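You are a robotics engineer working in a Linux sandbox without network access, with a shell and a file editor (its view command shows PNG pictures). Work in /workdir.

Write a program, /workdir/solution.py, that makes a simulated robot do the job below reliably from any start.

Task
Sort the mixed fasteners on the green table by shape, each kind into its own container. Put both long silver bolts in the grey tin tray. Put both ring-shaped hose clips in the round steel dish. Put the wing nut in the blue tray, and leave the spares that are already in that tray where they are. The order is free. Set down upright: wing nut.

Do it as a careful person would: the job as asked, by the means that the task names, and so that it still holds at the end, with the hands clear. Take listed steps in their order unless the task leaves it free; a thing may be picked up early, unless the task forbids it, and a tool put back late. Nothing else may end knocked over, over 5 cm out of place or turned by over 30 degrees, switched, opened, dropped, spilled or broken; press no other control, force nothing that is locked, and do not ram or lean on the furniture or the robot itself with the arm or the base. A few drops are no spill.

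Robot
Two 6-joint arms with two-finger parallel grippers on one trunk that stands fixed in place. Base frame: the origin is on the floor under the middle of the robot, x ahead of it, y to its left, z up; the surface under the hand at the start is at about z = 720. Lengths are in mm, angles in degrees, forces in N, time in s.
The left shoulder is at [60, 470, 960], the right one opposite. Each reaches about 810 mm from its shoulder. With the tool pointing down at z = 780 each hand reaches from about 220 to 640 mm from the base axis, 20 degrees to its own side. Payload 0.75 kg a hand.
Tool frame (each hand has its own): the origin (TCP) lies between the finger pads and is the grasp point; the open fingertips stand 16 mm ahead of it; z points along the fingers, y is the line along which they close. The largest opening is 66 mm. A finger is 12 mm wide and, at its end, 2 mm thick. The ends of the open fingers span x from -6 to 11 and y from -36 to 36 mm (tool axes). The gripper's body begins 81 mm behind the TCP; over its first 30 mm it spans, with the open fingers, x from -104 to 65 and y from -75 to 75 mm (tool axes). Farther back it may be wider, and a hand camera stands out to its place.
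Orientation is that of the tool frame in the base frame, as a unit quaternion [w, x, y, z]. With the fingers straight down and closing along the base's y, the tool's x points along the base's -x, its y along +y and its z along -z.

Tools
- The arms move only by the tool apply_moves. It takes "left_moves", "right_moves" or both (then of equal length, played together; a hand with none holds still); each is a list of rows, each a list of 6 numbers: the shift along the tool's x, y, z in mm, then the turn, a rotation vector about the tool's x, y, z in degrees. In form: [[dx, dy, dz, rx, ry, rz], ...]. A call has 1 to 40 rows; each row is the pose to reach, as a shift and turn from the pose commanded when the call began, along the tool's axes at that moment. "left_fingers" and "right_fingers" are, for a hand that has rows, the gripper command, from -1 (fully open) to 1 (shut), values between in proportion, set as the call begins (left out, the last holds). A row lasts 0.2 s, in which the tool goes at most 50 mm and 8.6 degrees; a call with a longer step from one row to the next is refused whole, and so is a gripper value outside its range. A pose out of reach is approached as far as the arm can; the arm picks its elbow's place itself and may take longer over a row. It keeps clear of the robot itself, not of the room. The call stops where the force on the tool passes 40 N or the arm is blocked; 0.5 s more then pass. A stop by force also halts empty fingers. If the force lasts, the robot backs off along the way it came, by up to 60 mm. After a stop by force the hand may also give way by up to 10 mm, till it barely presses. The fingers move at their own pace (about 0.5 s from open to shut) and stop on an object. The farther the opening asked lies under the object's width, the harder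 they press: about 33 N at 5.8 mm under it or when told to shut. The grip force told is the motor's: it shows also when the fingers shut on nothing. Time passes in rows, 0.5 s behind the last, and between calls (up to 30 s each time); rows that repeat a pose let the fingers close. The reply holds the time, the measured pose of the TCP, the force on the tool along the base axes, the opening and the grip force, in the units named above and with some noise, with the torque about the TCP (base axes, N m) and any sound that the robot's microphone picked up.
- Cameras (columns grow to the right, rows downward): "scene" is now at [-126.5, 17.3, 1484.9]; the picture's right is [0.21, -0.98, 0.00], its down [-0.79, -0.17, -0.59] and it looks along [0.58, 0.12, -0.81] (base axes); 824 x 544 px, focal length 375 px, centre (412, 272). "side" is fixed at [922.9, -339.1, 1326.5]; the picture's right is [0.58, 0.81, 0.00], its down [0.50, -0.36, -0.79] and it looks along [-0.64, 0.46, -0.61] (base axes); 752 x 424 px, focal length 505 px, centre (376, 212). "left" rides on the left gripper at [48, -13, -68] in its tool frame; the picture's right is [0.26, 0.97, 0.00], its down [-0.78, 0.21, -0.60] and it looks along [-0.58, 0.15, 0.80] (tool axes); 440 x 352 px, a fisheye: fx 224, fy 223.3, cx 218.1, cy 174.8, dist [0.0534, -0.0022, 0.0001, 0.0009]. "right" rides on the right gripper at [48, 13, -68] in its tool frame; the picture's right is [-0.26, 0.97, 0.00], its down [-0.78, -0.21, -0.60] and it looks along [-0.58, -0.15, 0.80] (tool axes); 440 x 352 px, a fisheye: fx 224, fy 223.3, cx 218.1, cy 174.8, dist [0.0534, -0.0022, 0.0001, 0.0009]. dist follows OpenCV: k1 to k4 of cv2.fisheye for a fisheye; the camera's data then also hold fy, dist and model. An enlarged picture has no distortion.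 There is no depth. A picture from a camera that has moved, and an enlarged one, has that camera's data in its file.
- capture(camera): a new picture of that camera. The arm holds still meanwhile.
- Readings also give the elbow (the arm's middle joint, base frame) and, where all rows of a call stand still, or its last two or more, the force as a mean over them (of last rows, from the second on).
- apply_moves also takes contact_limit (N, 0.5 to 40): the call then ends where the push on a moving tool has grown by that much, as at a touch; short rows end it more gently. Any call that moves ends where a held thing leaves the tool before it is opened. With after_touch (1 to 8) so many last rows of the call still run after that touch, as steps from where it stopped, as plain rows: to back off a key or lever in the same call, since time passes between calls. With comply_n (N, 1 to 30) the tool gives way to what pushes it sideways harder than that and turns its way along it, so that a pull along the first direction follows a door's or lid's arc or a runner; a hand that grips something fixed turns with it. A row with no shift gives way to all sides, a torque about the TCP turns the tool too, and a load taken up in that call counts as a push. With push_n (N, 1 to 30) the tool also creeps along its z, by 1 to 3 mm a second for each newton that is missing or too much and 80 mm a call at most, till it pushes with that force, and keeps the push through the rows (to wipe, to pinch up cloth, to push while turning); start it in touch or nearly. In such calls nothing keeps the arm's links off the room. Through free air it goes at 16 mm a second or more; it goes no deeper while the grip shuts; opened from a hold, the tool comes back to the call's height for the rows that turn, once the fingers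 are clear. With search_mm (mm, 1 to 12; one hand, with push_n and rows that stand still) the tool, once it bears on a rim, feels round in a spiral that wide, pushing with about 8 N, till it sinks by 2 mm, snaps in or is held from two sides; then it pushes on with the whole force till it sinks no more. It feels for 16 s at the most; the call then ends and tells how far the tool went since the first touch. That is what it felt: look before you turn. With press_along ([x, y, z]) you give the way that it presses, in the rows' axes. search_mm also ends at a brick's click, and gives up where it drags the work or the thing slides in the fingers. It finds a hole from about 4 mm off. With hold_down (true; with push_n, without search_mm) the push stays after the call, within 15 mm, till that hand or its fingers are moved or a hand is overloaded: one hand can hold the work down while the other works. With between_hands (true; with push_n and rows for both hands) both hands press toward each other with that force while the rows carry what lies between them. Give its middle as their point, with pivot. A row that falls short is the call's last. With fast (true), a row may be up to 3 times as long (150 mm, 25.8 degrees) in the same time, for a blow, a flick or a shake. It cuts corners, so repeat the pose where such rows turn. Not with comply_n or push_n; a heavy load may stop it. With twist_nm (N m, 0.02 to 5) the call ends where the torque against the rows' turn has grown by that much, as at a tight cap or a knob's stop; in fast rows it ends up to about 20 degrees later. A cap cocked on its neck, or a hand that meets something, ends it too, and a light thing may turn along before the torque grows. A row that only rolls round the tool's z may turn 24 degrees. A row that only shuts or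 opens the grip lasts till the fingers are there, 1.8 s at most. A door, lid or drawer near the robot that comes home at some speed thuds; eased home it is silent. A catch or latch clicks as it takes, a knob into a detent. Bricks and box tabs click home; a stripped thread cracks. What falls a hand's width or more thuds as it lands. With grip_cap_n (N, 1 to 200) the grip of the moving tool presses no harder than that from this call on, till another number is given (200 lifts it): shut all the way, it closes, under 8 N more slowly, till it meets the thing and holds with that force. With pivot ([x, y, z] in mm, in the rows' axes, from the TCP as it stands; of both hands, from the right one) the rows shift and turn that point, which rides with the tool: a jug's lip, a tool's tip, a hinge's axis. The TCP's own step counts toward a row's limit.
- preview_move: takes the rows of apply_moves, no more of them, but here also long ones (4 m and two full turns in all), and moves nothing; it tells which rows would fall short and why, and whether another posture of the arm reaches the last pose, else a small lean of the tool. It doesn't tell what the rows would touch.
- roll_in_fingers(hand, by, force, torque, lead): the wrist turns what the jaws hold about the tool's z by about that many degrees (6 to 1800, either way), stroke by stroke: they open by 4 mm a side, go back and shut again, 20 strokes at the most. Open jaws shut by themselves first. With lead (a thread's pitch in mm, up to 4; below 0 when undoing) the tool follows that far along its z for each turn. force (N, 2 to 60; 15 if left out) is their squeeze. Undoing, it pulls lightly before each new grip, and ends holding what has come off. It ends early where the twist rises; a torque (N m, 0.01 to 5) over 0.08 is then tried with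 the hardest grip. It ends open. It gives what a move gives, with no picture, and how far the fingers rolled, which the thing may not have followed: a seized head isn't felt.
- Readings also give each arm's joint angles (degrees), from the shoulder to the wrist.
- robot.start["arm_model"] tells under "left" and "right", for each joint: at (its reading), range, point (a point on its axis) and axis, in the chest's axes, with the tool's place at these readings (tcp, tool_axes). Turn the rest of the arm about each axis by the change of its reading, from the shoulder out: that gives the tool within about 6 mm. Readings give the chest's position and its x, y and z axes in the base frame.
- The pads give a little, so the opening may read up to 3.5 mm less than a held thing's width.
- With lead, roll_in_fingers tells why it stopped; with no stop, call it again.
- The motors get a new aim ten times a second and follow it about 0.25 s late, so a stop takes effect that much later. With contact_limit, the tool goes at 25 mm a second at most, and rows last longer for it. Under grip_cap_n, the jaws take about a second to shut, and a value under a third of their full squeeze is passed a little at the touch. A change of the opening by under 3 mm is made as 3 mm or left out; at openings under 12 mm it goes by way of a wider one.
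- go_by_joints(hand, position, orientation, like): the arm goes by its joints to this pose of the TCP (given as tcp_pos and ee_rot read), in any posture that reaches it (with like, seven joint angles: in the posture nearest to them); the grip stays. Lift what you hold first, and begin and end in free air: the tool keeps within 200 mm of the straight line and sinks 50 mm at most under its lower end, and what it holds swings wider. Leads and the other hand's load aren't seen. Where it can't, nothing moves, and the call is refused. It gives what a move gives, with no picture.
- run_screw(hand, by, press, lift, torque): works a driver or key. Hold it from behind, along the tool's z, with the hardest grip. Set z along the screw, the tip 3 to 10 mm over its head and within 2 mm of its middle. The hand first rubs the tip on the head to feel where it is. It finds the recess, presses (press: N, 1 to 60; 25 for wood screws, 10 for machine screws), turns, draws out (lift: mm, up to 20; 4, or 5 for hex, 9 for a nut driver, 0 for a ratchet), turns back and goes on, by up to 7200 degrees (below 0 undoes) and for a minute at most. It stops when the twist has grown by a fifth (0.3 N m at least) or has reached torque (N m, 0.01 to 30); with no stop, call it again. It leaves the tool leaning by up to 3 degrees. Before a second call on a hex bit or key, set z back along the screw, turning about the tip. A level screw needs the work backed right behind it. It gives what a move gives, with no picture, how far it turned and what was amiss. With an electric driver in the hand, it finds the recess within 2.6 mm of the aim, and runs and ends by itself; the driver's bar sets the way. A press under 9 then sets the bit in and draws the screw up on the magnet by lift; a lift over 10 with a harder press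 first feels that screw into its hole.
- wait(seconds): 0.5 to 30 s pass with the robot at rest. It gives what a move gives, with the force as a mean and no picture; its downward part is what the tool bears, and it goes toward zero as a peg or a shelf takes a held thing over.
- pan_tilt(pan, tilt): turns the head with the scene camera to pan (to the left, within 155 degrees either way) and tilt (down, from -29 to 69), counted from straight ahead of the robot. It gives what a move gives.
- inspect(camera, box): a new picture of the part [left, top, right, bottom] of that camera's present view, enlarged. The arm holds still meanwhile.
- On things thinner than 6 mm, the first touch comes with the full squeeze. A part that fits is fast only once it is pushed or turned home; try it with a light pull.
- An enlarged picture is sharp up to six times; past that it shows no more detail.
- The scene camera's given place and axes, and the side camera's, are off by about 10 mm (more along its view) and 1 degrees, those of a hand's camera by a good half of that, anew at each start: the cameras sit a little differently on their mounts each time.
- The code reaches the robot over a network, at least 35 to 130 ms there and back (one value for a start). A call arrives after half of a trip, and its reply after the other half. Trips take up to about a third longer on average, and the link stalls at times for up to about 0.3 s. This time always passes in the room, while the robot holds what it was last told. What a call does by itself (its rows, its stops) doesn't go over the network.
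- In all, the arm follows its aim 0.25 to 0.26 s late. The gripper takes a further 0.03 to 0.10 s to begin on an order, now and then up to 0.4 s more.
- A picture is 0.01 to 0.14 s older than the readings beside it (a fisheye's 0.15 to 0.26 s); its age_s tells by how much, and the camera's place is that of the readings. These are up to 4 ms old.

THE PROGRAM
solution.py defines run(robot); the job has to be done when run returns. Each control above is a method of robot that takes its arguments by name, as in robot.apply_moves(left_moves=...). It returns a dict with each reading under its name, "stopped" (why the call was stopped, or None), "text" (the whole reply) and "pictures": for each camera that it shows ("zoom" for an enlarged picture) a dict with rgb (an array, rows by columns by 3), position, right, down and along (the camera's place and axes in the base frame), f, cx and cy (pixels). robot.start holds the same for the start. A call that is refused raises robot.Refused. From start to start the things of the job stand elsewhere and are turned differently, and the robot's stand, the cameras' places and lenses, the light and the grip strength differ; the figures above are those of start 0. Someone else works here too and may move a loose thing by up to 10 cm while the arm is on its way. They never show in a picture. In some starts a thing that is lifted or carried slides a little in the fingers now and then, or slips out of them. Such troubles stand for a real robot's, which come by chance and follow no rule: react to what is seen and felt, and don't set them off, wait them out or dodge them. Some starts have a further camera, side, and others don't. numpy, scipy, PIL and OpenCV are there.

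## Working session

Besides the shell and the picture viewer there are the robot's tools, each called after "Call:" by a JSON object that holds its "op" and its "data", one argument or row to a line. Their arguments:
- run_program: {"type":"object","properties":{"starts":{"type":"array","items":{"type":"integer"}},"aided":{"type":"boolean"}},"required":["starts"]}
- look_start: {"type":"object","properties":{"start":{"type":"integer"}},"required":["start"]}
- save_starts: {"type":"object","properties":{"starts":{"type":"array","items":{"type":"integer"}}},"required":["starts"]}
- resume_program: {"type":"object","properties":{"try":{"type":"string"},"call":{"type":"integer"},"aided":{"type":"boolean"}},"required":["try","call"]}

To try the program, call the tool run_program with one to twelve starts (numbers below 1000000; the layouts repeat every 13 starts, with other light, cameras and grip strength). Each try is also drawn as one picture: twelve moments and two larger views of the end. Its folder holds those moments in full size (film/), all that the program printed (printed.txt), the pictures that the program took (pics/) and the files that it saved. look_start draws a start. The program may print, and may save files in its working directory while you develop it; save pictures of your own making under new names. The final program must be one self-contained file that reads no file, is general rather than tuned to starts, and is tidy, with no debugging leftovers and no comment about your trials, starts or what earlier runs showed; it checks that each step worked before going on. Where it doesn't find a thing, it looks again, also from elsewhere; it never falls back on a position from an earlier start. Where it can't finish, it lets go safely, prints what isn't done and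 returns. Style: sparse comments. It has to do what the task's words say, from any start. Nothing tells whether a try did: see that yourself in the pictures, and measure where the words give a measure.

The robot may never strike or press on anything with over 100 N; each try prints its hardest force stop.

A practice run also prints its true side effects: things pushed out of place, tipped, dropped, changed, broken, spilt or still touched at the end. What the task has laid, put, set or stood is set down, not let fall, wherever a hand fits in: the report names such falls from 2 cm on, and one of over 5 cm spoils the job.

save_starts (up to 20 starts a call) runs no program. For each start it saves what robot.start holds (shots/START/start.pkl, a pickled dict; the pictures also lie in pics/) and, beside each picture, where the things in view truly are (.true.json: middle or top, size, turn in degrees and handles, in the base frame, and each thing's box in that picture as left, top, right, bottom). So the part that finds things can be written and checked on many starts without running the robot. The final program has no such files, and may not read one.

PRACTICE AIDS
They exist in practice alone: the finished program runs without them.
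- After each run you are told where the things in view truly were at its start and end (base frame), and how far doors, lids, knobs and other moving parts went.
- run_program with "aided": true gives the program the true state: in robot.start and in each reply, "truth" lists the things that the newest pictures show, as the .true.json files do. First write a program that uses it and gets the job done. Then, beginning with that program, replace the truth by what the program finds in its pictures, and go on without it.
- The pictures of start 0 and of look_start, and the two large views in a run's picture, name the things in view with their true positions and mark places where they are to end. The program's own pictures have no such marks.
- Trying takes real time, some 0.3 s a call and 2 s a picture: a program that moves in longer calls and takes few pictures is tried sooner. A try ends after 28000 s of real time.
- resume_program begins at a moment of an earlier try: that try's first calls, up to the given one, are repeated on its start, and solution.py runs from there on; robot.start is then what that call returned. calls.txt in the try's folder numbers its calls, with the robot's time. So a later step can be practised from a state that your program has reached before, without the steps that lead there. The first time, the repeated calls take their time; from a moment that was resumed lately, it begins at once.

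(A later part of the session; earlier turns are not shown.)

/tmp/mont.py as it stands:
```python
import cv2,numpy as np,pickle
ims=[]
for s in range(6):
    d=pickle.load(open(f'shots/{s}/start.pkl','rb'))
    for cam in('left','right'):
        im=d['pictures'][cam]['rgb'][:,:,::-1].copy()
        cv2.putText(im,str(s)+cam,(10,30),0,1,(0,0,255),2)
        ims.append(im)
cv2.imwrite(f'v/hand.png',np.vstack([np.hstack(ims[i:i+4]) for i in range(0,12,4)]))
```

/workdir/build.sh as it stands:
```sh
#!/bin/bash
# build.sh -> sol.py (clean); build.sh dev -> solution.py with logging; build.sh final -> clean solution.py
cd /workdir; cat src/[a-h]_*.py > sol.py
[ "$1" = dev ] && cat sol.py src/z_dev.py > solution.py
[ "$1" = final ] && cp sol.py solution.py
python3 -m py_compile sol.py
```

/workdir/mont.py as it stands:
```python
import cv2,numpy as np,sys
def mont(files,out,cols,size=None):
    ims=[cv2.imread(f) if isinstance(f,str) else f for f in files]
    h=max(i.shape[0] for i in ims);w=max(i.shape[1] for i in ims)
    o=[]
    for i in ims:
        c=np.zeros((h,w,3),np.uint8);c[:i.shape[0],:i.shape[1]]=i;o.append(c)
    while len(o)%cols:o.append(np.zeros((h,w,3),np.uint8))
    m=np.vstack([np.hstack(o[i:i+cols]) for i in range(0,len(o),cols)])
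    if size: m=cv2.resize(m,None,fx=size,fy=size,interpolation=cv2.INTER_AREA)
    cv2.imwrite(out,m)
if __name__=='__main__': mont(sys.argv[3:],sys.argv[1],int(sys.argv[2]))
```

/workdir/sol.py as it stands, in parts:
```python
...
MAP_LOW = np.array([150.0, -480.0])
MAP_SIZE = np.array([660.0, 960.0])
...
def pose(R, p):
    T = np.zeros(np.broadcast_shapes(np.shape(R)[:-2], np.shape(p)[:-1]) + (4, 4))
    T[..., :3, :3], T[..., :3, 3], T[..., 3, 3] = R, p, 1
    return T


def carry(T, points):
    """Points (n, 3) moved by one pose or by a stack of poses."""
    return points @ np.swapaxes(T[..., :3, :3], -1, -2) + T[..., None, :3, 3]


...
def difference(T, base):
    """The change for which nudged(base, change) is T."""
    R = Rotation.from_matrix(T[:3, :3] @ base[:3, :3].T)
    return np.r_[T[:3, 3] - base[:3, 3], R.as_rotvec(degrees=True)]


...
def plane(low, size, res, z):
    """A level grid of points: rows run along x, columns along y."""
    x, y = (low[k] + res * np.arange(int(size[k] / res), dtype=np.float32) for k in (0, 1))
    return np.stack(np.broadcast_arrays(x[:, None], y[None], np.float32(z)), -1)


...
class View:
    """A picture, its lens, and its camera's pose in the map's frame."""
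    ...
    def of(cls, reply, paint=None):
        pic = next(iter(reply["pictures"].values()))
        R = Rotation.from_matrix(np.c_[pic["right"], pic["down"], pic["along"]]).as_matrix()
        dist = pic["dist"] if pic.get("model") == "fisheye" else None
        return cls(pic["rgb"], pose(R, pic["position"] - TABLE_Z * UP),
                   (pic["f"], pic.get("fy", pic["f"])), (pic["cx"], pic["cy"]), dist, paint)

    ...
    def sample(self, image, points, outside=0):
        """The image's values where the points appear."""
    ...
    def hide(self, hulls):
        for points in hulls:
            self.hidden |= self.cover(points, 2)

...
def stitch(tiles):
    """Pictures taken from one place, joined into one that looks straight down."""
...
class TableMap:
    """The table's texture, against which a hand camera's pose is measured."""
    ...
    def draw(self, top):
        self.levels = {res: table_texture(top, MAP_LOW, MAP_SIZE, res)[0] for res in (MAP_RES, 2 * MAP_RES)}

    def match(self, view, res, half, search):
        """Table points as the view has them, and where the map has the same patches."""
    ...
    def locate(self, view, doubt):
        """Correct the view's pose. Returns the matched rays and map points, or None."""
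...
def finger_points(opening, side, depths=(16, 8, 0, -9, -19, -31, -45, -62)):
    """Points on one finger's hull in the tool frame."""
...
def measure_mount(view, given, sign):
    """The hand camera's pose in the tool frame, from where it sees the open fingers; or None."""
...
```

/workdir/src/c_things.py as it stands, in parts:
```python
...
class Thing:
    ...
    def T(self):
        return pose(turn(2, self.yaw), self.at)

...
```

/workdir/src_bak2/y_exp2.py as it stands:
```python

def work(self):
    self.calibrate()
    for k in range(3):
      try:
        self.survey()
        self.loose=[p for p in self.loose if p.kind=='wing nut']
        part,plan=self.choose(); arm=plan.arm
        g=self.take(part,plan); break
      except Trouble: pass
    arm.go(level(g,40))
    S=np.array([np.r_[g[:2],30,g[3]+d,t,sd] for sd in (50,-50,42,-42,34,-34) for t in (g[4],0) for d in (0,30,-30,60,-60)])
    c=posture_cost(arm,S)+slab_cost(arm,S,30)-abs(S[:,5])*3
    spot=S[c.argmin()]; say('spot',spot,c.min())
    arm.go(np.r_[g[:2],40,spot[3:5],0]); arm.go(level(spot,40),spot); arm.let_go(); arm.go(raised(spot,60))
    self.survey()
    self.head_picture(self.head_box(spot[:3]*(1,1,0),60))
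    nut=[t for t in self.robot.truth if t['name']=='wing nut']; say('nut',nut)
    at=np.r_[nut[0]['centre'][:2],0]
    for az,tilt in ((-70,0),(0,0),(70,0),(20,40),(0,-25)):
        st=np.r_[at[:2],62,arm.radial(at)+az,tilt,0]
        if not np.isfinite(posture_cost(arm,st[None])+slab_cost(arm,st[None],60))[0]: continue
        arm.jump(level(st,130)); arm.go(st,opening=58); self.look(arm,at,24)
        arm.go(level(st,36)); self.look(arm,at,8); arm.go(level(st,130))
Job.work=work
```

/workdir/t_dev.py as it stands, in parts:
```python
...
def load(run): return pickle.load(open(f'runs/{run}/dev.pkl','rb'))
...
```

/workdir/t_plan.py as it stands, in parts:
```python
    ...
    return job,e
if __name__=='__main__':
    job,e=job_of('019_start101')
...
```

```bash
cd /workdir && cat src/e_plan.py
```

```text
# ---------------------------------------------------------------- planning

CELL, LEVEL = 2.0, 4.0
CLUTTER_HEIGHT, SPARES_HEIGHT = 52, 24
HOVER_Z = 62.0
HIGH_Z = 130.0
SLAB_X, SLAB_Z = 182.0, (58.0, 114.0)  # the robot's own front, which overhangs the table
TILTS = (0, 10, 18, 24, 29, 34, 39, -10, -20)
YAWS = np.arange(0, 360, 10.0)
RELAY_COST = 45.0


def hull_of_container(container):
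    rim = carry(container.T, rim_outline(container.kind)[0])
    return np.vstack([rim, rim * (1, 1, 0)])


def carved(view, solid, grid, limit):
    """The greatest height that something can have over each grid point, given its outline."""
    heights, standing = np.zeros(grid.shape[:2], np.float32), True
    solid = cv2.morphologyEx(solid.astype(np.uint8), cv2.MORPH_OPEN, disc(2)).astype(np.float32)
    for z in np.arange(0, limit, LEVEL):
        standing = standing & (view.sample(solid, grid + np.float32(z * UP)) > 0.5)
        heights += LEVEL * standing
    return heights


class Room:
    """The free room over the table, without the part that is about to be moved."""

    def __init__(self, top, containers, parts):
        grid = plane(MAP_LOW, MAP_SIZE, CELL, 0)
        known = np.zeros_like(top.hidden)
        for part in parts:
            known |= top.cover(hull_of(part, 3))
        solid = ~top.table & ~known
        for container in containers.values():
            solid &= ~top.cover(hull_of_container(container), 5)
        robot = np.cumsum(top.table, 0) < 10
        self.heights = carved(top, solid & ~robot, grid, CLUTTER_HEIGHT)
        self.flat = np.zeros_like(self.heights, bool)
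        for container in containers.values():
            depth, rim = depth_inside(container, grid), CONTAINERS[container.kind][2]
            if container.kind == "steel dish":
                inside = np.clip(1 - depth / WALL[container.kind], 0, 1) * rim
            else:
                inside = np.where(depth < 3, rim, 0)
            if container.kind == "blue tray":
                red = top.washers & ~known
                spares = (np.abs(top.blue - 0.34) > 0.15) & ~red & ~known
                inside = np.maximum(inside, carved(top, spares, grid + FLOOR_Z[container.kind] * UP, SPARES_HEIGHT))
                self.flat = (top.sample(red, grid + FLOOR_Z[container.kind] * UP) > 0.5) & (depth > 0)
            self.heights = np.where(depth > -1.5, inside, self.heights).astype(np.float32)
        self.off_flat = cv2.distanceTransform(np.uint8(~self.flat), cv2.DIST_L2, 5) * CELL
        self.grid, self.field, self.nearby = grid, None, None

    def with_parts(self, parts):
        """A copy that holds these parts as well, ready for clearance()."""
        room = copy(self)
        room.heights = self.heights.copy()
        for part in parts:
            local = part.local(self.grid)
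            for x, y, radius, height in SHAPES[part.kind].discs:
                under = np.hypot(local[..., 0] - x, local[..., 1] - y) < radius
                room.heights[under] = np.maximum(room.heights[under], part.at[2] + height)
        room.nearby = cv2.dilate(room.heights, disc(46 / CELL))
        tops = np.arange(LEVEL, CLUTTER_HEIGHT + 1, LEVEL)
        aside = [cv2.distanceTransform(np.uint8(room.heights <= top - LEVEL + 0.1), cv2.DIST_L2, 5) for top in tops]
        room.field = np.dstack([np.min([np.hypot(np.minimum(d, 50) * CELL, np.float32(max(z - top, 0)))
                                        for d, top in zip(aside, tops)], 0) for z in np.arange(0, 90, LEVEL)])
        return room

    def carrying_heights(self, start, end, least):
        """At even steps of the way, the height at which a part clears everything that is still to come."""
        needed = np.maximum(self.nearby[self.cells(np.linspace(start[:3], end[:3], 60))[:2]] + 12, least)
        return np.array([needed[max(k - 6, 0):].max() for k in range(0, 61, 6)])

    def cells(self, points):
        index = np.rint((points - np.r_[MAP_LOW, 0]) / (CELL, CELL, LEVEL)).astype(int)
        return tuple(np.moveaxis(np.clip(index, 0, np.subtract(self.field.shape, 1)), -1, 0))

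    def clearance(self, points):
        return self.field[self.cells(points)]


@dataclass
class Grip:
    """A way to hold a part, in the part's frame."""
    az: float
    width: float
    opening: float
    release: float
    shift: float = 0.0  # along the part's x
    askew: tuple = (0,)  # errors of heading that the closing fingers put right
    sides: tuple = (0,)
    cost: float = 0.0
    height: float = 1.8  # of the fingertips over the part's ground
    flush: bool = False  # the fingertips rest on the ground as they close

    def station(self, at, yaw, tilt, side=0.0):
        """The station at which the fingertips hold the part just above its ground."""
        tips = np.vstack([finger_points(self.width, s, [16]) for s in (1, -1)])
        height = self.height - carry(tool_pose(np.r_[0, 0, 0, 0, tilt, side]), tips)[:, 2].min()
        az = np.asarray(yaw + self.az, float)
        return np.concatenate([at + heading(yaw) * self.shift + height * UP,
                               np.stack([az, az * 0 + tilt, az * 0 + side], -1)], -1)


SIDES = (0, 12, -12, 22, -22, 30, -30)
GRIPS = {
    "bolt": [Grip(az, 8.5, 27, 20, askew=(0, 12, -12), sides=SIDES) for az in (0, 180)],
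    "hose clip": [Grip(az + off, 40, 62, 52, cost=abs(off) / 8) for az in (0, 180) for off in (0, 15, -15, 30, -30)]
    + [Grip(az, 47, 66, 59, shift=3.5, cost=8) for az in (90, 270)],
    "wing nut": [Grip(az, 11.6, 31, 21, askew=(0, 12, -12, 24, -24), sides=SIDES[:5]) for az in (0, 180)],
    "fallen nut": [Grip(az, 36, 56, 50, shift=-2.5, flush=True) for az in (0, 180)]
    + [Grip(az, 10, 26, 21, shift=-12.5, askew=(0, 12, -12), sides=SIDES[:5], cost=10, height=3) for az in (90, 270)],
}
RIGHTED = Grip(90, 36, 56, 52, height=7)
RIGHTING_TILTS, RIGHTED_TILT = (-40, -36, -32), 55


def penalty(margin, scale):
    """Rises as a margin shrinks; endless where there is none."""
    return np.where(margin > 0, 40 * np.exp(-np.maximum(margin, 0) / scale), np.inf)


def posture_cost(arm, stations):
    _, lean, bend, wrist_roll, wrist_bend, tool_roll = np.moveaxis(arm.angles(stations), -1, 0)
    return (penalty(79.5 - lean, 1.5) + penalty(bend - 10, 4) + penalty(wrist_bend - 11, 4)
            + penalty(110 - np.abs(wrist_roll), 15) + penalty(150 - np.abs(tool_roll), 20) + np.nan_to_num(np.abs(tool_roll)) / 20)


def slab_cost(arm, stations, opening):
    points = carry(arm.to_read(stations), np.vstack([gripper_points(opening, arm.sign), -HAND * UP]))
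    ahead, beyond = points[..., 0] - SLAB_X, np.maximum(SLAB_Z[0] - points[..., 2], points[..., 2] - SLAB_Z[1])
    wrist = np.hypot(np.maximum(ahead[..., -1], 0), np.maximum(beyond[..., -1], 0)) - WRIST_RADIUS
    return penalty(np.minimum(np.maximum(ahead, beyond).min(-1), wrist), 3)


def station_cost(arm, room, stations, opening):
    """What speaks against having the gripper at each of the stations (n, 6) and above them."""
    stations[:, 3] = arm.radial(stations) + wrap(stations[:, 3] - arm.radial(stations))
    cost = posture_cost(arm, stations)
    near = np.isfinite(cost) & (stations[:, 0] < 460)
    cost[near] += np.max([slab_cost(arm, raised(stations[near], z), opening) for z in (0, 20, 40, 60)], 0)
    body = gripper_points(opening, arm.sign)
    spare = np.where(body[:, 2] < -60, 4, 0)
    for chunk in np.array_split(np.flatnonzero(np.isfinite(cost)), len(cost) // 4000 + 1):
        points = carry(tool_pose(stations[chunk]), body)
        cost[chunk] += penalty((room.clearance(points) - spare).min(1) - 1.5, 3.5)
    return cost + 0.2 * np.abs(stations[:, 4]) + 0.7 * np.abs(stations[:, 5])


def lying_cost(room, kind, places, yaws):
    """What speaks against laying a part at each of the places (n, 3), with the yaws (n)."""
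    discs = SHAPES[kind].discs
    centres = carry(pose(turn(2, yaws), places), discs[:, :3] * (1, 1, 0) + 4 * UP)
    cost = penalty((room.clearance(centres) - discs[:, 2]).min(1) - 1.5, 4)
    if kind == "wing nut":
        cost += np.minimum(penalty(room.off_flat[room.cells(places)[:2]] - 7.5, 2.5), 90)
    return cost


@dataclass
class Plan:
    cost: float
    arm: Arm
    grip: Grip
    pick: np.ndarray
    put: np.ndarray
    spot: Thing  # where the part will lie
    lifts: np.ndarray


class Planner:
    """Chooses the arm, the grip and the place for one part."""

    def __init__(self, arms, room, part, home, leave_room, failures):
        self.arms, self.room, self.part, self.home = arms, room, part, home
        self.leave_room, self.failures = leave_room, failures

    def cost(self, arm, stations, opening):
        cost = station_cost(arm, self.room, stations, opening)
        for failed_arm, station in self.failures:
            apart = np.linalg.norm((stations - station) / (14, 14, 14, 30, 12, 12), axis=1)
            cost += 15 * np.exp(-apart ** 2) * (arm is failed_arm)
        return cost

    def picks(self, arm, tilt):
        """The best station for each grip that works, as (cost, grip, station)."""
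        part, found = self.part, []
        for grip in GRIPS[part.kind]:
            ways = lattice(grip.askew, grip.sides)
            stations = np.array([grip.station(part.at, part.yaw, tilt, side) + (0, 0, 0, askew, 0, 0)
                                 for askew, side in ways])
            cost = self.cost(arm, stations, grip.opening) + 0.35 * np.abs(ways[:, 0]) + grip.cost
            found.append((cost.min(), grip, stations[cost.argmin()]))
        return sorted((f for f in found if np.isfinite(f[0])), key=lambda f: f[0])

    def puts(self, arm, kind, grip, tilt, places, opening):
        """Costs and stations for laying a part at the places, one column a yaw."""
        at, yaw = np.repeat(places, len(YAWS), 0), np.tile(YAWS, len(places))
        stations = grip.station(at, yaw, tilt)
        cost = lying_cost(self.room, kind, at, yaw)
        free = np.isfinite(cost)
        tried = stations[free]
        cost[free] += self.cost(arm, tried, opening)
        stations[free] = tried
        return cost.reshape(len(places), -1), stations.reshape(len(places), -1, 6)

    @cached_property
    def home_places(self):
        places = carry(self.home.T, lattice(*[np.arange(-78, 79, 3.0)] * 2, [FLOOR_Z[self.home.kind]]))
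        return places[(depth_inside(self.home, places) > 12) & (self.room.clearance(places) > 8)]

    @cached_property
    def table_places(self):
        places = lattice(np.arange(290, 520, 20.0), np.arange(-200, 260, 20.0), [0])
        return places[self.room.clearance(places) > 40]

    def best(self, arm, pick, tilt, places, extra, righting=False):
        cost, grip, station = pick
        kind, held, least = ("wing nut", RIGHTED, CLUTTER_HEIGHT) if righting else (self.part.kind, grip, 30)
        costs, stations = self.puts(arm, kind, held, tilt, places, grip.release)
        costs = costs + extra + np.abs(stations[..., 3] - station[3]) / 40
        for index in np.argsort(costs, None)[:30]:
            i, j = np.unravel_index(index, costs.shape)
            put, lifts = stations[i, j], self.room.carrying_heights(station, stations[i, j], least)
            if np.isfinite(costs[i, j]) and passable(arm, route(station, put, station[2] - self.part.at[2] + lifts)):
                return [Plan(cost + costs[i, j], arm, grip, station, put, Thing(kind, places[i], YAWS[j]), lifts)]
        return []

    def crowding(self, places):
        """What it costs that the part reaches into the half which is kept for its fellow."""
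        discs = SHAPES[self.part.kind].discs
        centres = self.home.local(carry(pose(turn(2, YAWS), places[:, None]), discs[:, :3] * (1, 1, 0)))
        if self.home.kind == "steel dish":
            gap = (np.linalg.norm(centres[..., :2], axis=-1) - discs[:, 2]).min(-1)
        else:
            gap = (centres[..., 0] * np.sign(centres[..., 0].mean(-1, keepdims=True)) - discs[:, 2]).min(-1)
        return 1.2 * np.maximum(5 - gap, 0)

    def direct(self):
        plans, places = [], self.home_places
        extra = self.crowding(places) if self.leave_room else np.zeros(1)
        for tilt in TILTS:
            for arm in self.arms:
                for pick in self.picks(arm, tilt)[:2]:
                    if len(places) and not any(plan.cost < pick[0] + extra.min() + 0.2 * abs(tilt) for plan in plans):
                        plans += self.best(arm, pick, tilt, places, extra)
        return plans

    def onward(self, places):
        """What the next move costs once the part lies at one of the places, one column a yaw."""
        kind, grip = self.part.kind, GRIPS[self.part.kind][0]
        onward = np.full((len(places), len(YAWS)), np.inf)
        for tilt in TILTS[:7]:
            for arm in self.arms:
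                last = self.puts(arm, kind, grip, tilt, self.home_places, grip.release)[0].min()
                if last < onward.min():
                    onward = np.minimum(onward, last + self.puts(arm, kind, grip, tilt, places, grip.opening)[0])
        return np.minimum(onward, np.roll(onward, len(YAWS) // 2, 1))

    def relayed(self):
        """Plans that lay the part on the table where it can be taken well for its next move."""
        places = self.table_places
        if not len(places) or not len(self.home_places):
            return []
        onward = self.onward(places) + RELAY_COST + np.linalg.norm(places - self.part.at, axis=1)[:, None] / 50
        firsts = [(pick, arm, tilt) for tilt in TILTS for arm in self.arms for pick in self.picks(arm, tilt)[:1]]
        firsts.sort(key=lambda first: first[0][0])
        return [plan for pick, arm, tilt in firsts[:5] for plan in self.best(arm, pick, tilt, places, onward)]

    def plans(self):
        plans = self.direct()
        if min((plan.cost for plan in plans), default=np.inf) > RELAY_COST + 20:
            plans += self.relayed()
        return sorted(plans, key=lambda plan: plan.cost)


class Righter(Planner):
    """Takes a fallen nut by its wing tips and turns it up onto its base, at a free place on the table."""

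    def direct(self):
        plans, places = [], self.table_places
        extra = np.linalg.norm(places - (400, 100, 0), axis=1)[:, None] / 50
        for lean, tilt in enumerate(RIGHTING_TILTS):
            for arm in self.arms:
                for pick in self.picks(arm, tilt):
                    if pick[1] is GRIPS[self.part.kind][0] and len(places):
                        plans += self.best(arm, pick, RIGHTED_TILT, places, extra + 5 * lean ** 2, righting=True)
        return plans

    def onward(self, places):
        kind, grip = self.part.kind, GRIPS[self.part.kind][0]
        return 15 + np.min([self.puts(arm, kind, grip, RIGHTING_TILTS[0], places, grip.opening)[0] for arm in self.arms], 0)


def route(start, end, heights):
    stations = np.linspace(start, end, len(heights))
    stations[:, 2] = heights
    return stations


def passable(arm, stations):
    """Whether the arm gets down to the first station, along them and up from the last, clear of its limits."""
    path = between([level(stations[0], HIGH_Z), *stations, level(stations[-1], HIGH_Z)])
    return bool(np.isfinite(posture_cost(arm, path) + slab_cost(arm, path, 40)).all())


def viewpoint(arms, target):
    """An arm and a station from which its camera looks down on the target; or None twice."""
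    options = []
    for arm in arms:
        az, tilt = lattice(arm.radial(target) + np.arange(-60, 61, 20), [0, 15, 30]).T
        at = target - heading(az) * (10 + 3.2 * tilt)[:, None] + HIGH_Z * UP
        stations = np.c_[at, az, tilt, 0 * tilt]
        cost = posture_cost(arm, stations) + slab_cost(arm, stations, FULL_OPENING) + 0.2 * tilt
        options.append((cost.min(), arm, stations[cost.argmin()]))
    cost, arm, station = min(options, key=lambda option: option[0])
    return (arm, station) if np.isfinite(cost) else (None, None)
```

```bash
cd /workdir && cat src/f_job.py; ls src; cat src/z_dev.py src/y_exp2.py
```

```text
# ---------------------------------------------------------------- the job

FIELD_LOW, FIELD_SIZE = (170, -400), (520, 820)
NEARLY, FAINTLY = -0.08, -0.25  # scores that will do for a known part, and for a second look
MOST_ROUNDS = 40


class Job:
    def __init__(self, robot):
        self.robot = robot
        self.arms = [Arm(robot, side) for side in ("left", "right")]
        self.map = TableMap()
        self.head_fix, self.wide, self.top = None, None, None
        self.containers = {}
        self.loose = {kind: [] for kind in COUNT}  # still to be moved
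        self.sorted = {kind: [] for kind in COUNT}  # seen in their container just now
        self.laid = {kind: [] for kind in COUNT}  # left there earlier, in the container's frame
        self.spotted = {kind: [] for kind in COUNT}  # seen by a hand camera only
        self.dropped = {}  # where the hand was when a part of that kind slipped out
        self.handled = set()
        self.hints, self.missed, self.failures = {}, [], []

    # ---- seeing

    def head_picture(self, middle, half):
        uv = self.wide.project(middle + lattice([-half, half], [-half, half], [0.0]))
        uv = np.clip(uv, 0, self.wide.rgb.shape[1::-1])
        reply = self.robot.inspect(camera="scene", box=[int(v) for v in (*uv.min(0), *uv.max(0))])
        view = View.of(reply, self.top and self.top.paint)
        if self.head_fix is not None:
            view.T = self.head_fix @ view.T
        return view

    def overview(self):
        self.make_way()
        if self.wide is None:
            self.robot.pan_tilt(pan=0, tilt=54)
            self.wide = View.of(self.robot.capture(camera="scene"))
        return stitch([self.head_picture(middle, 158) for middle in lattice([340, 620], [-300, 0, 300], [0])])

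    def sight_table(self, arm):
        """Calibrate a hand camera on its fingers and the map. Returns its view and the matches."""
        for x, y, z, az in ((340, 130, 170, -40), (330, 60, 150, -50), (370, 200, 190, -60), (320, 150, 120, -20)):
            arm.jump(np.array([x, y * arm.sign, z, az * arm.sign, 0, 0.0]))
            arm.fingers(FULL_OPENING)
            view = arm.picture()
            mount = measure_mount(view, arm.given_mount, arm.sign)
            match = None if mount is None else self.map.locate(view, 70)
            if match:
                arm.mount, arm.paint = mount, view.paint
                self.retire(arm)
                return view, match
        raise Trouble(f"the {arm.side} hand's camera does not recognise the table")

    def calibrate(self):
        top = self.overview()
        given = top.T
        self.map.draw(top)
        sights = [self.sight_table(arm) for arm in self.arms]
        top.T = nudged(top.T, np.r_[0, 0, 0, head_tilt(top, [(view.T, *match) for view, match in sights]), 0])
        fits = [find_container(top, kind, scaled=True) for kind in CONTAINERS]
        top.T[2, 3] /= np.median([scale for container, scale in fits if container] or [1.0])
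        self.head_fix = top.T @ np.linalg.inv(given)
        self.map.draw(top)
        for arm, (view, _) in zip(self.arms, sights):
            self.map.locate(view, 45)
            arm.settle(view)

    def look(self, arm, target, doubt):
        """A close picture of the target; the hand's true pose is measured on the way."""
        view = arm.picture(target)
        if self.map.locate(view, doubt):
            arm.settle(view)
        elif doubt > 12 and target is not None:
            view.T = self.look(arm, None, doubt).T
        return view

    def holder(self, part):
        return next((container for container in self.containers.values() if depth_inside(container, part.at) > 0), None)

    def placed(self, kind):
        home = self.containers.get(HOME[kind])
        return [home.from_own(part) for part in self.laid[kind]] if home else []

    def lacking(self, kind):
        return COUNT[kind] - len(self.sorted[kind]) - len(self.loose[kind])

    def shapes(self, kind):
        """A wing nut may have toppled once a hand has been at it."""
        return [kind, "fallen nut"] if kind == "wing nut" and kind in self.handled else [kind]

    def note_container(self, view, kind):
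        container, before = find_container(view, kind)[0], self.containers.get(kind)
        if container and before:
            container.yaw = before.yaw + wrap(container.yaw - before.yaw, 180)
        if container:
            self.containers[kind] = container
        elif before and vacated(view, before, 6):
            del self.containers[kind]

    def note_sorted(self, view, kind):
        home, most = self.containers.get(HOME[kind]), COUNT[kind] if kind in self.dropped else len(self.laid[kind])
        if home and most:
            self.sorted[kind] = distinct(self.sorted[kind] + find_inside(view, kind, home))[:most]
            if len(self.sorted[kind]) >= len(self.laid[kind]):
                self.laid[kind] = [home.to_own(part) for part in self.sorted[kind]]

    def note_loose(self, view, kind, low, size):
        """Note the sure matches outside the kind's container. Returns the doubtful ones."""
        if len(self.sorted[kind]) == COUNT[kind]:
            return []
        matches = [part for shape in self.shapes(kind) for part in find_parts(view, shape, low, size)
                   if not self.holder(part) and not self.ruled_out(kind, part)]
        sure = [part for part in matches if part.score > 0 and (view is self.top or in_full_view(view, part))]
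        if kind in self.handled and len(sure) < self.lacking(kind):
            for shape, owner in product(self.shapes(kind), COUNT):
                if shape != owner and HOME[owner] in self.containers:
                    inside = find_inside(view, shape, self.containers[HOME[owner]], self.placed(owner))
                    sure += [part for part in inside if not self.ruled_out(kind, part)]
        self.loose[kind] = distinct(self.loose[kind] + sure)[:COUNT[kind] - len(self.sorted[kind])]
        return distinct([part for part in matches if part.score > FAINTLY and all(part is not other for other in sure)])[:3]

    def ruled_out(self, kind, part):
        """Whether the match lies on a part of another kind, or has twice failed a closer look."""
        others = [other for key in COUNT if key != kind for other in self.loose[key] if other.score > part.score]
        misses = [other for other in self.missed if other.kind == part.kind and distance(part, other) < 8]
        return len(misses) > 1 or any(distance(part, other) < 20 for other in others)

    def survey(self):
        self.top = self.overview()
        self.map.draw(self.top)
        for kind in CONTAINERS:
            self.note_container(self.top, kind)
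        self.sorted, self.loose = {kind: [] for kind in COUNT}, dict(self.spotted)
        for kind in COUNT:
            self.note_sorted(self.top, kind)
            self.hints[kind] = self.note_loose(self.top, kind, FIELD_LOW, FIELD_SIZE)

    def search(self):
        """Look with the hands for whatever the head camera does not show clearly."""
        targets = []
        for kind in COUNT:
            if self.lacking(kind) > 0:
                targets += [part.at for part in self.placed(kind) if len(self.laid[kind]) > len(self.sorted[kind])]
                targets += [part.at for part in self.hints[kind]]
                if kind in self.dropped:
                    targets += [self.dropped[kind], *(container.at for container in self.containers.values())]
        targets += list(lattice([225, 365, 505, 620], [-60, 70, -190, 200, -320, 330], [0.0]))
        visited = []
        while targets:
            kinds = [kind for kind in COUNT if self.lacking(kind) > 0]
            missing = [kind for kind in CONTAINERS if kind not in self.containers]
            if not kinds and not missing:
                break
            target = targets.pop(0)
            arm, station = viewpoint(self.arms, target)
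            if arm is None or any(np.linalg.norm(target - other) < 20 for other in visited):
                continue
            visited.append(target)
            self.make_way(arm)
            arm.jump(station)
            arm.fingers(FULL_OPENING)
            view = self.look(arm, None if missing else target, 30)
            for kind in missing:
                self.note_container(view, kind)
            for kind in kinds:
                known = list(self.loose[kind])
                self.note_sorted(view, kind)
                doubtful = self.note_loose(view, kind, target[:2] - 85, (170, 170))
                self.spotted[kind] = [part for part in self.loose[kind] if all(part is not other for other in known)]
                targets = [part.at for part in doubtful if part.score > 2 * NEARLY] + targets

    def close_look(self, arm, part, doubt):
        view, holder = self.look(arm, part.at, doubt), self.holder(part)
        return view_into(view, holder) if holder else view

    def find_again(self, arm, part):
        found = find_parts(self.close_look(arm, part, 24), part.kind, part.at[:2] - 45, (90, 90), part.at[2], most=3)
        found = [other for other in found if other.score > NEARLY]
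        if not found:
            self.missed.append(part)
            raise Trouble(f"the {part.kind} is not where it was")
        seen = min(found, key=lambda other: distance(other, part))
        yaw = part.yaw + wrap(seen.yaw - part.yaw, SHAPES[part.kind].period)
        if distance(seen, part) > 8 or abs(yaw - part.yaw) > 20:
            raise Trouble(f"the {part.kind} has been moved")
        return replace(seen, yaw=yaw)

    # ---- moving

    def retire(self, arm):
        """Park the hand beside the table, empty."""
        if arm.station is not None and arm.command is None:
            arm.regain(0)
        if arm.holds():
            arm.touch_down(90)
            arm.let_go()
        arm.grip = None
        if arm.station is not None and arm.station[2] < HIGH_Z - 1:
            arm.go(level(arm.station, HIGH_Z))
        if arm.station is not arm.home:
            arm.jump(arm.home)

    def make_way(self, worker=None):
        for arm in self.arms:
            if arm is not worker:
                self.retire(arm)

    def take(self, part, plan):
        """Grip the part. Returns the station at which it was gripped."""
        arm, grip = plan.arm, plan.grip
        self.make_way(arm)
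        arm.jump(level(plan.pick, HIGH_Z))
        arm.go(level(plan.pick, part.at[2] + HOVER_Z), opening=grip.opening)
        seen = self.find_again(arm, part)
        station = np.r_[carry(seen.T, part.local(plan.pick[None, :3]))[0], plan.pick[3:] + (seen.yaw - part.yaw, 0, 0)]
        arm.go(raised(station, 45), raised(station, 20), pace=12)
        riding = (grip.opening - grip.width) / 2 * np.sin(np.radians(abs(station[5])))
        for attempt in range(8):
            closer = refine_part(self.close_look(arm, seen, 8), seen)
            if closer.score < FAINTLY:
                raise Trouble(f"the {part.kind} is not between the fingers")
            station[:3] += closer.at - seen.at
            seen = replace(seen, at=closer.at)
            ahead, aside, above = (arm.grip_point - station[:3]) @ turn(2, station[3])
            centred = abs(ahead) < (2 if grip.flush else 3) and abs(aside) < 3.5
            if centred and above < 1.6 + riding + 0.3 * attempt:
                break
            if not centred and above < 6:
                arm.go(raised(station, 20), pace=10)
            for height in (13, 6, 0):
                if arm.grip_point[2] - station[2] > height + 1:
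                    arm.go(raised(station, height), pace=4)
        else:
            raise Trouble(f"the hand does not settle over the {part.kind}")
        if grip.flush:
            arm.go(level(arm.station, min(station[2], arm.grip_point[2]) - 3), pace=2)
        arm.grip = grip
        arm.fingers(0)
        if not arm.holds():
            arm.let_go()
            raise Trouble(f"the fingers did not get the {part.kind}")
        return level(station, arm.grip_point[2])

    def lay(self, arm, station, leeway):
        """Lower what the hand holds till it stands, within the leeway of the station, and let go."""
        arm.go(raised(station, 17), pace=8)
        self.look(arm, station[:3] * (1, 1, 0), 8)
        for height in (11, 6):
            arm.go(level(station, min(station[2] + height, arm.grip_point[2] - 2.5)), pace=4)
        if arm.touch_down(30, station[2]) > station[2] + leeway:
            raise Trouble("the place is not free")
        arm.let_go()
        arm.go(raised(arm.station, 24), pace=6)
        arm.go(level(station, HOVER_Z + 8), opening=min(arm.opening + 20, FULL_OPENING))

    def transfer(self, kind, part, plan):
        arm, home = plan.arm, self.holder(plan.spot)
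        self.spotted[kind] = [other for other in self.spotted[kind] if other is not part]
        self.failures.append((arm, plan.pick))
        self.handled.add(kind)
        gripped = self.take(part, plan)
        kept = plan.spot.kind == part.kind
        put = raised(plan.put, gripped[2] - plan.pick[2] if kept and gripped[5] == 0 else 0)
        way = route(gripped, put, gripped[2] - part.at[2] + plan.lifts)
        self.failures[-1] = arm, plan.put
        try:
            arm.go(way[0], pace=10)
            arm.go(*way[1:], pace=22)
            view = self.look(arm, None, 24)
            if home and (vacated(view, home, 12) or vacated(self.head_picture(home.at, 130), home, 6)):
                raise Trouble(f"the {home.kind} has been moved")
            if not arm.holds():
                raise Trouble(f"the {kind} has slipped out")
            self.lay(arm, put, 5 if part.kind == "wing nut" else 18)
        except Trouble:
            if arm.holds():
                if arm.command is None:
                    arm.regain(0)
                arm.go(level(arm.station, way[0, 2]), pace=12)
                arm.go(way[0], pace=22)
                self.lay(arm, gripped, 30)
            else:
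                self.dropped[kind] = arm.grip_point * (1, 1, 0)
            raise
        self.failures.pop()
        if home:
            self.laid[kind] = (self.laid[kind] + [home.to_own(plan.spot)])[-COUNT[kind]:]

    def choose(self):
        """The easiest next move as (kind, part, plan), or None."""
        parts = [part for kind in COUNT for part in self.loose[kind] + self.placed(kind)]
        empty, options = Room(self.top, self.containers, parts), []
        for kind in COUNT:
            for part in self.loose[kind] if HOME[kind] in self.containers else []:
                room = empty.with_parts([other for other in parts if other is not part])
                first = COUNT[kind] - len(self.laid[kind]) > 1
                planner = (Righter if part.kind == "fallen nut" else Planner)(
                    self.arms, room, part, self.containers[HOME[kind]], first, self.failures)
                options += [(kind, part, plan) for plan in planner.plans()[:1]]
        return min(options, key=lambda option: option[2].cost, default=None)

    def undone(self):
        counts = {kind: COUNT[kind] - len(self.sorted[kind]) for kind in COUNT}
        return [f"{count} {kind}(s) not seen in the {HOME[kind]}" for kind, count in counts.items() if count]

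    def work(self):
        idle = 0
        for _ in range(MOST_ROUNDS):
            try:
                if self.head_fix is None:
                    self.calibrate()
                self.survey()
                move = self.choose()
                if move is None:
                    self.search()
                    move = self.choose()
                if move:
                    self.transfer(*move)
                idle = 0 if move else idle + 1
                if idle == 2 or not self.undone():
                    break
            except (Trouble, self.robot.Refused) as trouble:
                print(f"{trouble}; looking again")

    def finish(self):
        for arm in self.arms * 3:
            try:
                self.retire(arm)
            except (Trouble, self.robot.Refused) as trouble:
                print(trouble)
        print("Not done: " + "; ".join(self.undone()) if self.undone() else "All parts are in their containers.")


def run(robot):
    job = Job(robot)
    try:
        job.work()
    finally:
        job.finish()
a_head.py
b_view.py
c_things.py
d_arm.py
e_plan.py
f_job.py
x_base.py
x_vis.py
y_exp1.py
y_exp2.py
z_dev.py

# ================= DEV ONLY
import pickle, time, traceback
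np.set_printoptions(precision=1, suppress=True, linewidth=200)
LOG = []
OUT = []
def say(*a):
    OUT.append(' '.join(str(x) for x in a).replace('array',''))
def vd(v): return dict(rgb=cv2.imencode('.png', np.clip(v.rgb,0,255).round().astype(np.uint8))[1], T=v.T.copy(), f=v.f, centre=v.centre+.5, dist=v.dist, paint=v.paint, hidden=np.packbits(v.hidden))
class Spy:
    def __init__(s, r): s.r=r; s.start=r.start; s.Refused=r.Refused; s.n=0; s.truth=None; s.clock=0
    def __getattr__(s, name):
        f=getattr(s.r,name)
        def call(**kw):
            r=f(**kw); s.n+=1
            if 'truth' in r and r['pictures']: s.truth=r['truth']
            s.clock=r.get('clock',s.clock)
            if 'left_wrist_force' in r: s.force={k:r[k+'_wrist_force'] for k in ('left','right')}
            odd=[l for l in r['text'].split('\n') if not l.startswith(('clock','left','right','chest','head','stops so far','stopped in')) ] if not r['pictures'] else []
            if odd or r.get('stopped'): say('  !',s.n,name,(r.get('stopped') or '')[:70],odd)
            return r
        return call
def wrapm(cls,name,post):
    orig=getattr(cls,name)
    def f(self,*a,**k):
        r=orig(self,*a,**k); post(self,r,*a,**k); return r
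    setattr(cls,name,f)
_look=Job.look
def look(self,arm,target,doubt):
    fix=arm.fix.copy(); rd=arm.read.copy(); v=_look(self,arm,target,doubt)
    st=arm.station; e=(arm.grip_point-st[:3])@turn(2,st[3])
    say('   look',self.robot.n,'z%.0f'%st[2],'err',e,'dfix',arm.fix-fix if (arm.fix!=fix).any() else 'NOREG','w%.1f'%arm.opening)
    LOG.append(('look',arm.side,vd(v),arm.T,arm.opening,target,self.robot.truth)); return v
Job.look=look
def short(d): return [(p.kind[:4],p.at[:2].round(),round(float(p.score),2)) for l in d.values() for p in l]
def flat(d): return [vars(p) for l in d.values() for p in l]
wrapm(Job,'survey',lambda s,r:(say('survey',s.robot.n,'t%.0f'%s.robot.clock,short(s.loose),'in',short(s.sorted),[c.at[:2].round() for c in s.containers.values()]),LOG.append(('top',vd(s.top),{k:c and vars(c) for k,c in s.containers.items()},flat(s.loose),flat(s.laid)))))
wrapm(Job,'choose',lambda s,r:r and say(' plan',r[1].kind,r[2].arm.side,'%.0f'%r[2].cost,r[2].pick.round(),r[2].put.round(),'lift',r[2].lifts[[0,-1]]))
wrapm(Job,'calibrate',lambda s,r:say('cal',[(a.fix,difference(a.mount,a.given_mount)[:3]) for a in s.arms]))
wrapm(Arm,'fingers',lambda s,r,o:say('   fingers',o,'->%.1f'%s.opening,s.grip_point))
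TR=[]
_td=Arm.touch_down
def td(s,m,e=0):
    TR.clear(); p=s.grip_point; r=_td(s,m,e)
    say('   touch','%.1f'%(r-e),'dz%.1f'%(s.grip_point[2]-e),'from %.1f'%(p[2]-e),' '.join('%.1f'%(t[2]-e) for t in TR),'xy',(s.grip_point-p)[:2]); return r
Arm.touch_down=td
_follow=Arm.follow
def follow(self,commands,opening=None):
    q0=arm_angles(self.shoulder,self.read); c0=arm_angles(self.shoulder,self.command); z0=self.read[2,3]
    _follow(self,commands,opening); TR.append(self.grip_point)
    0 and LOG.append(('move',self.side,q0,c0,arm_angles(self.shoulder,np.array(commands)),arm_angles(self.shoulder,self.read),z0,self.read[2,3],commands[-1][2,3],self.robot.force[self.side],self.opening))
Arm.follow=follow
wrapm(Job,'search',lambda s,r:say(' searched',short(s.loose),'in',short(s.sorted)))
_run=run
def run(robot):
    t0=time.time()
    global print
    import builtins
    print=lambda *a:(say('>>',*a),builtins.print(' '.join(map(str,a)).replace('; looking again','')[-60:]))
    try: _run(Spy(robot))
    except Exception: say(traceback.format_exc()); builtins.print('CRASH',traceback.format_exc()[-100:])
    say('real %.0f'%(time.time()-t0))
    open('dev.txt','w').write('\n'.join(OUT)+'\n'); pickle.dump(LOG,open('dev.pkl','wb'))

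_work=Job.work
COUNT_ALL=dict(COUNT)
_choose=Job.choose
def choose(self):
    keep=self.loose; 
    if not keep['wing nut']: return None
    parts=[part for kind in COUNT for part in self.loose[kind]+self.placed(kind)]
    part=keep['wing nut'][0]; room=Room(self.top,self.containers,parts).with_parts([o for o in parts if o is not part])
    plans=(Righter if part.kind=='fallen nut' else Planner)(self.arms,room,part,self.containers['blue tray'],False,self.failures).plans()
    if not plans: return None
    r=plans[0]; say(' plan',part.kind,r.arm.side,'%.0f'%r.cost,r.pick.round(),r.put.round(),r.spot.kind,r.lifts[[0,-1]])
    return 'wing nut',part,r
Job.choose=choose
Job.undone=lambda self:[] if self.sorted['wing nut'] else ['nut']
def work(self):
    self.calibrate()
    for k in range(3):
      try:
        self.survey()
        if not self.loose['wing nut']: self.search()
        kind,part,plan=self.choose(); arm=plan.arm
        g=self.take(part,plan); break
      except Trouble: pass
    self.handled.add('wing nut'); self.dropped['wing nut']=g[:3]*(1,1,0); self.spotted['wing nut']=[]
    try:
        arm.go(level(g,40))
        rng=np.random.default_rng(int(g[0]*1000)%1000)
        S=np.array([np.r_[g[:2],26,g[3]+d,t,sd] for sd in (50,-50,44,-44) for t in (g[4],0) for d in (0,30,-30,60,-60,90,-90)])
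        c=posture_cost(arm,S)+slab_cost(arm,S,30)-abs(S[:,5])*3+rng.uniform(0,30,len(S))
        spot=S[c.argmin()]; say('spot',spot,c.min())
        arm.go(np.r_[g[:2],60,spot[3:5],0]); arm.go(level(spot,60),spot); arm.let_go(); arm.go(raised(spot,60))
    except Trouble as t: say('exp',t)
    _work(self)
Job.work=work
_sv=Job.survey
def survey(self):
    _sv(self); say('   truth',[(t['centre'],t.get('yaw'),t.get('tilt')) for t in self.robot.truth or [] if t['name']=='wing nut'])
Job.survey=survey
```

```bash
cd /workdir && ./build.sh && cat t_common.py t_dev.py && ls runs/022_start47/pics | head -80 && head -c 1500 runs/022_start47/dev.txt; cat runs/022_start47/pics/014_left.json
```

```text
import sys,glob,pickle,time
from sol import *
from mont import mont
np.set_printoptions(precision=1,suppress=True,linewidth=200)
NAMES={'tin scrap tray':'tin tray','steel parts dish':'steel dish','blue spares tray':'blue tray'}
def logs(): return sorted(glob.glob('runs/003*/log.pkl')+glob.glob('runs/006*/log.pkl'),key=lambda f:int(f.split('start')[1].split('/')[0])%13)
def tiles_of(log): return [View.of(r) for k,a,r in log if k=='pic' and a[2]=='tile']
def truth_of(log): return [(NAMES.get(t['name'],t['name']),np.array(t['centre']),t.get('yaw')) for t in log[0][2]['truth']]
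CAL=pickle.load(open('cal.pkl','rb')) if glob.glob('cal.pkl') else {}
def top_of(f,log):
    top=stitch(tiles_of(log)); tilt,sc=CAL[f]
    top.T=nudged(top.T,np.r_[0,0,0,tilt,0]); top.T[2,3]/=sc
    return top
def truth_map(top,log):
    """truth moved into the map frame by a rigid fit on the containers"""
    tr=truth_of(log); d={n:c for n,c,y in tr}
    B=np.array([find_container(top,k)[0].at[:2] for k in CONTAINERS]); A=np.array([d[k][:2] for k in CONTAINERS])
    a=(A-A.mean(0))@[1,1j]; b=(B-B.mean(0))@[1,1j]; th=np.angle((b*a.conj()).sum())
    out=[]
    for n,c,y in tr:
        p=((c[:2]-A.mean(0))@[1,1j])*np.exp(1j*th); p=np.array([p.real,p.imag])+B.mean(0)
        y=(y or 0)+np.degrees(th)
        if n=='hose clip': y-=90; p=p-3.5*heading(y)[:2]
        out.append(Thing(n,np.r_[p,0],wrap(y)))
    return out
def bgr(v): return np.ascontiguousarray(np.clip(v.rgb[...,::-1],0,255).astype(np.uint8))
from t_common import *
def view_of(d):
    rgb=cv2.imdecode(d['rgb'],1)
    v=View(rgb,d['T'],d['f'],d['centre'],d['dist'],d['paint'])
    v.hidden=np.unpackbits(d['hidden'])[:v.hidden.size].reshape(v.hidden.shape)>0
    return v
def load(run): return pickle.load(open(f'runs/{run}/dev.pkl','rb'))
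def dots(im,v,pts,c=(0,0,255),r=2):
    for p in v.project(np.asarray(pts,float)): cv2.circle(im,(int(np.clip(p[0],-99,9999)),int(np.clip(p[1],-99,9999))),r,c,-1)
000_left.json
000_left.png
000_right.json
000_right.png
000_scene.json
000_scene.png
000_side.json
000_side.png
004_scene.json
004_scene.png
005_zoom.json
005_zoom.png
006_zoom.json
006_zoom.png
007_zoom.json
007_zoom.png
008_zoom.json
008_zoom.png
009_zoom.json
009_zoom.png
010_zoom.json
010_zoom.png
014_left.json
014_left.png
018_left.json
018_left.png
021_left.json
021_left.png
025_left.json
025_left.png
   fingers 66.0 ->66.1 [337.3 134.7 165.5]
   fingers 66.0 ->66.1 [328.9  63.4 144.5]
   fingers 66.0 ->66.1 [367.8 200.6 174.2]
   fingers 66.0 ->66.1 [320.9 151.3 119.9]
>> Not done: nut
Traceback (most recent call last):
  File "solution.py", line 1634, in run
    try: _run(Spy(robot))
         ~~~~^^^^^^^^^^^^
  File "solution.py", line 1572, in run
    job.work()
    ~~~~~~~~^^
  File "solution.py", line 1654, in work
    self.calibrate()
    ~~~~~~~~~~~~~~^^
  File "solution.py", line 1600, in f
    r=orig(self,*a,**k); post(self,r,*a,**k); return r
  File "solution.py", line 1293, in calibrate
    sights = [self.sight_table(arm) for arm in self.arms]
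              ~~~~~~~~~~~~~~~~^^^^^
  File "solution.py", line 1287, in sight_table
    raise Trouble(f"the {arm.side} hand's camera does not recognise the table")
<run_path>.Trouble: the left hand's camera does not recognise the table

real 45
{"position": [294.2, 153.3, 964.9], "right": [0.422, 0.9066, 0.0079], "down": [0.7348, -0.3471, 0.5829], "along": [0.5312, -0.2401, -0.8126], "f": 224.0, "cx": 218.1, "cy": 174.8, "fy": 223.3, "dist": [0.0534, -0.0022, 0.0001, 0.0009], "model": "fisheye", "age_s": 0.169}
```

```bash
cd /workdir && cat > t_cal.py <<'EOF'
from t_common import *
import json
from PIL import Image
def reply(path):
    d=json.load(open(path+'.json')); d={k:(np.array(v) if isinstance(v,list) else v) for k,v in d.items()}
    d['rgb']=np.array(Image.open(path+'.png').convert('RGB')); return {'pictures':{'x':d}}
if __name__=='__main__':
    run=sys.argv[1]; P=f'runs/{run}/pics/'
    tiles=[View.of(reply(f[:-4])) for f in sorted(glob.glob(P+'*_zoom.png'))[:6]]
    top=stitch(tiles); m=TableMap(); m.draw(top)
    for side,sign in (('left',1),('right',-1)):
      given=pose(Rotation.from_matrix(np.c_[[0.26*sign,0.97,0],[-0.78,0.21*sign,-0.6],[-0.58,0.15*sign,0.8]]).as_matrix(),np.array([48,-13*sign,-68.]))
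      for f in sorted(glob.glob(P+f'*_{side}.png'))[1:5]:
        v=View.of(reply(f[:-4]))
        mount=measure_mount(v,given,sign)
        v.hide(carry(v.T@np.linalg.inv(given),finger_points(66,s)) for s in (1,-1))
        T0=v.T.copy()
        here,there=m.match(v,1.2,16,70)
        r=m.locate(v,70)
        print(f,v.paint,'mount',None if mount is None else difference(mount,given),'pairs',len(here),'loc',r and len(r[0]),difference(v.T,T0))
EOF
python3 t_cal.py 022_start47
```

```text
runs/022_start47/pics/014_left.png (0.16634750366210938, -0.011090517044067383) mount [-6.8  5.5 -0.1 -0.1  0.  -0. ] pairs 306 loc None [0. 0. 0. 0. 0. 0.]
runs/022_start47/pics/018_left.png (0.16347980499267578, -0.0110321044921875) mount [-7.   5.4  0.3 -0.1  0.  -0. ] pairs 225 loc None [0. 0. 0. 0. 0. 0.]
runs/022_start47/pics/021_left.png (0.16481733322143555, -0.012338638305664062) mount [-6.9  4.9 -0.1 -0.5  0.  -0. ] pairs 308 loc None [0. 0. 0. 0. 0. 0.]
runs/022_start47/pics/025_left.png (0.17455720901489258, -0.01294708251953125) mount [-6.9  5.4 -0.2 -0.   0.  -0.1] pairs 219 loc None [0. 0. 0. 0. 0. 0.]
```

```bash
cd /workdir && cat > t_cal2.py <<'EOF'
from t_cal import *
run=sys.argv[1]; P=f'runs/{run}/pics/'
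tiles=[View.of(reply(f[:-4])) for f in sorted(glob.glob(P+'*_zoom.png'))[:6]]
top=stitch(tiles); m=TableMap(); m.draw(top)
side,sign='left',1
given=pose(Rotation.from_matrix(np.c_[[0.26*sign,0.97,0],[-0.78,0.21*sign,-0.6],[-0.58,0.15*sign,0.8]]).as_matrix(),np.array([48,-13*sign,-68.]))
ims=[]
for f in sorted(glob.glob(P+f'*_{side}.png'))[1:5]:
    v=View.of(reply(f[:-4]))
    v.hide(carry(v.T@np.linalg.inv(given),finger_points(66,s)) for s in (1,-1))
    for doubt in (70,110):
        here,there=m.match(v,1.2,16,doubt)
        H,good=cv2.findHomography(here,there,cv2.RANSAC,3.0)
        good=good.ravel()>0
        print(f,doubt,len(here),good.sum(),np.median(there[good]-here[good],0))
    a=v.sample(v.rgb,plane(MAP_LOW,MAP_SIZE,1.2,0)); ims.append(a)
b=top.sample(top.rgb,plane(MAP_LOW,MAP_SIZE,1.2,0))
cv2.imwrite('v/a.png',np.vstack([b,ims[1]])[...,::-1])
EOF
python3 t_cal2.py 022_start47
```

```text
runs/022_start47/pics/014_left.png 70 306 141 [-17.8  -6.6]
runs/022_start47/pics/014_left.png 110 334 156 [-26.3  -6.5]
runs/022_start47/pics/018_left.png 70 225 102 [-5.5  2.4]
runs/022_start47/pics/018_left.png 110 233 89 [-6.3  1.8]
runs/022_start47/pics/021_left.png 70 308 103 [-6.6 -8.6]
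runs/022_start47/pics/021_left.png 110 330 110 [-10.5  -8.4]
runs/022_start47/pics/025_left.png 70 219 117 [-29.2  -4.8]
runs/022_start47/pics/025_left.png 110 231 119 [-34.6  -3.3][ WARN:0@7.247] global loadsave.cpp:1063 imwrite_ Unsupported depth image for selected encoder is fallbacked to CV_8U.
```

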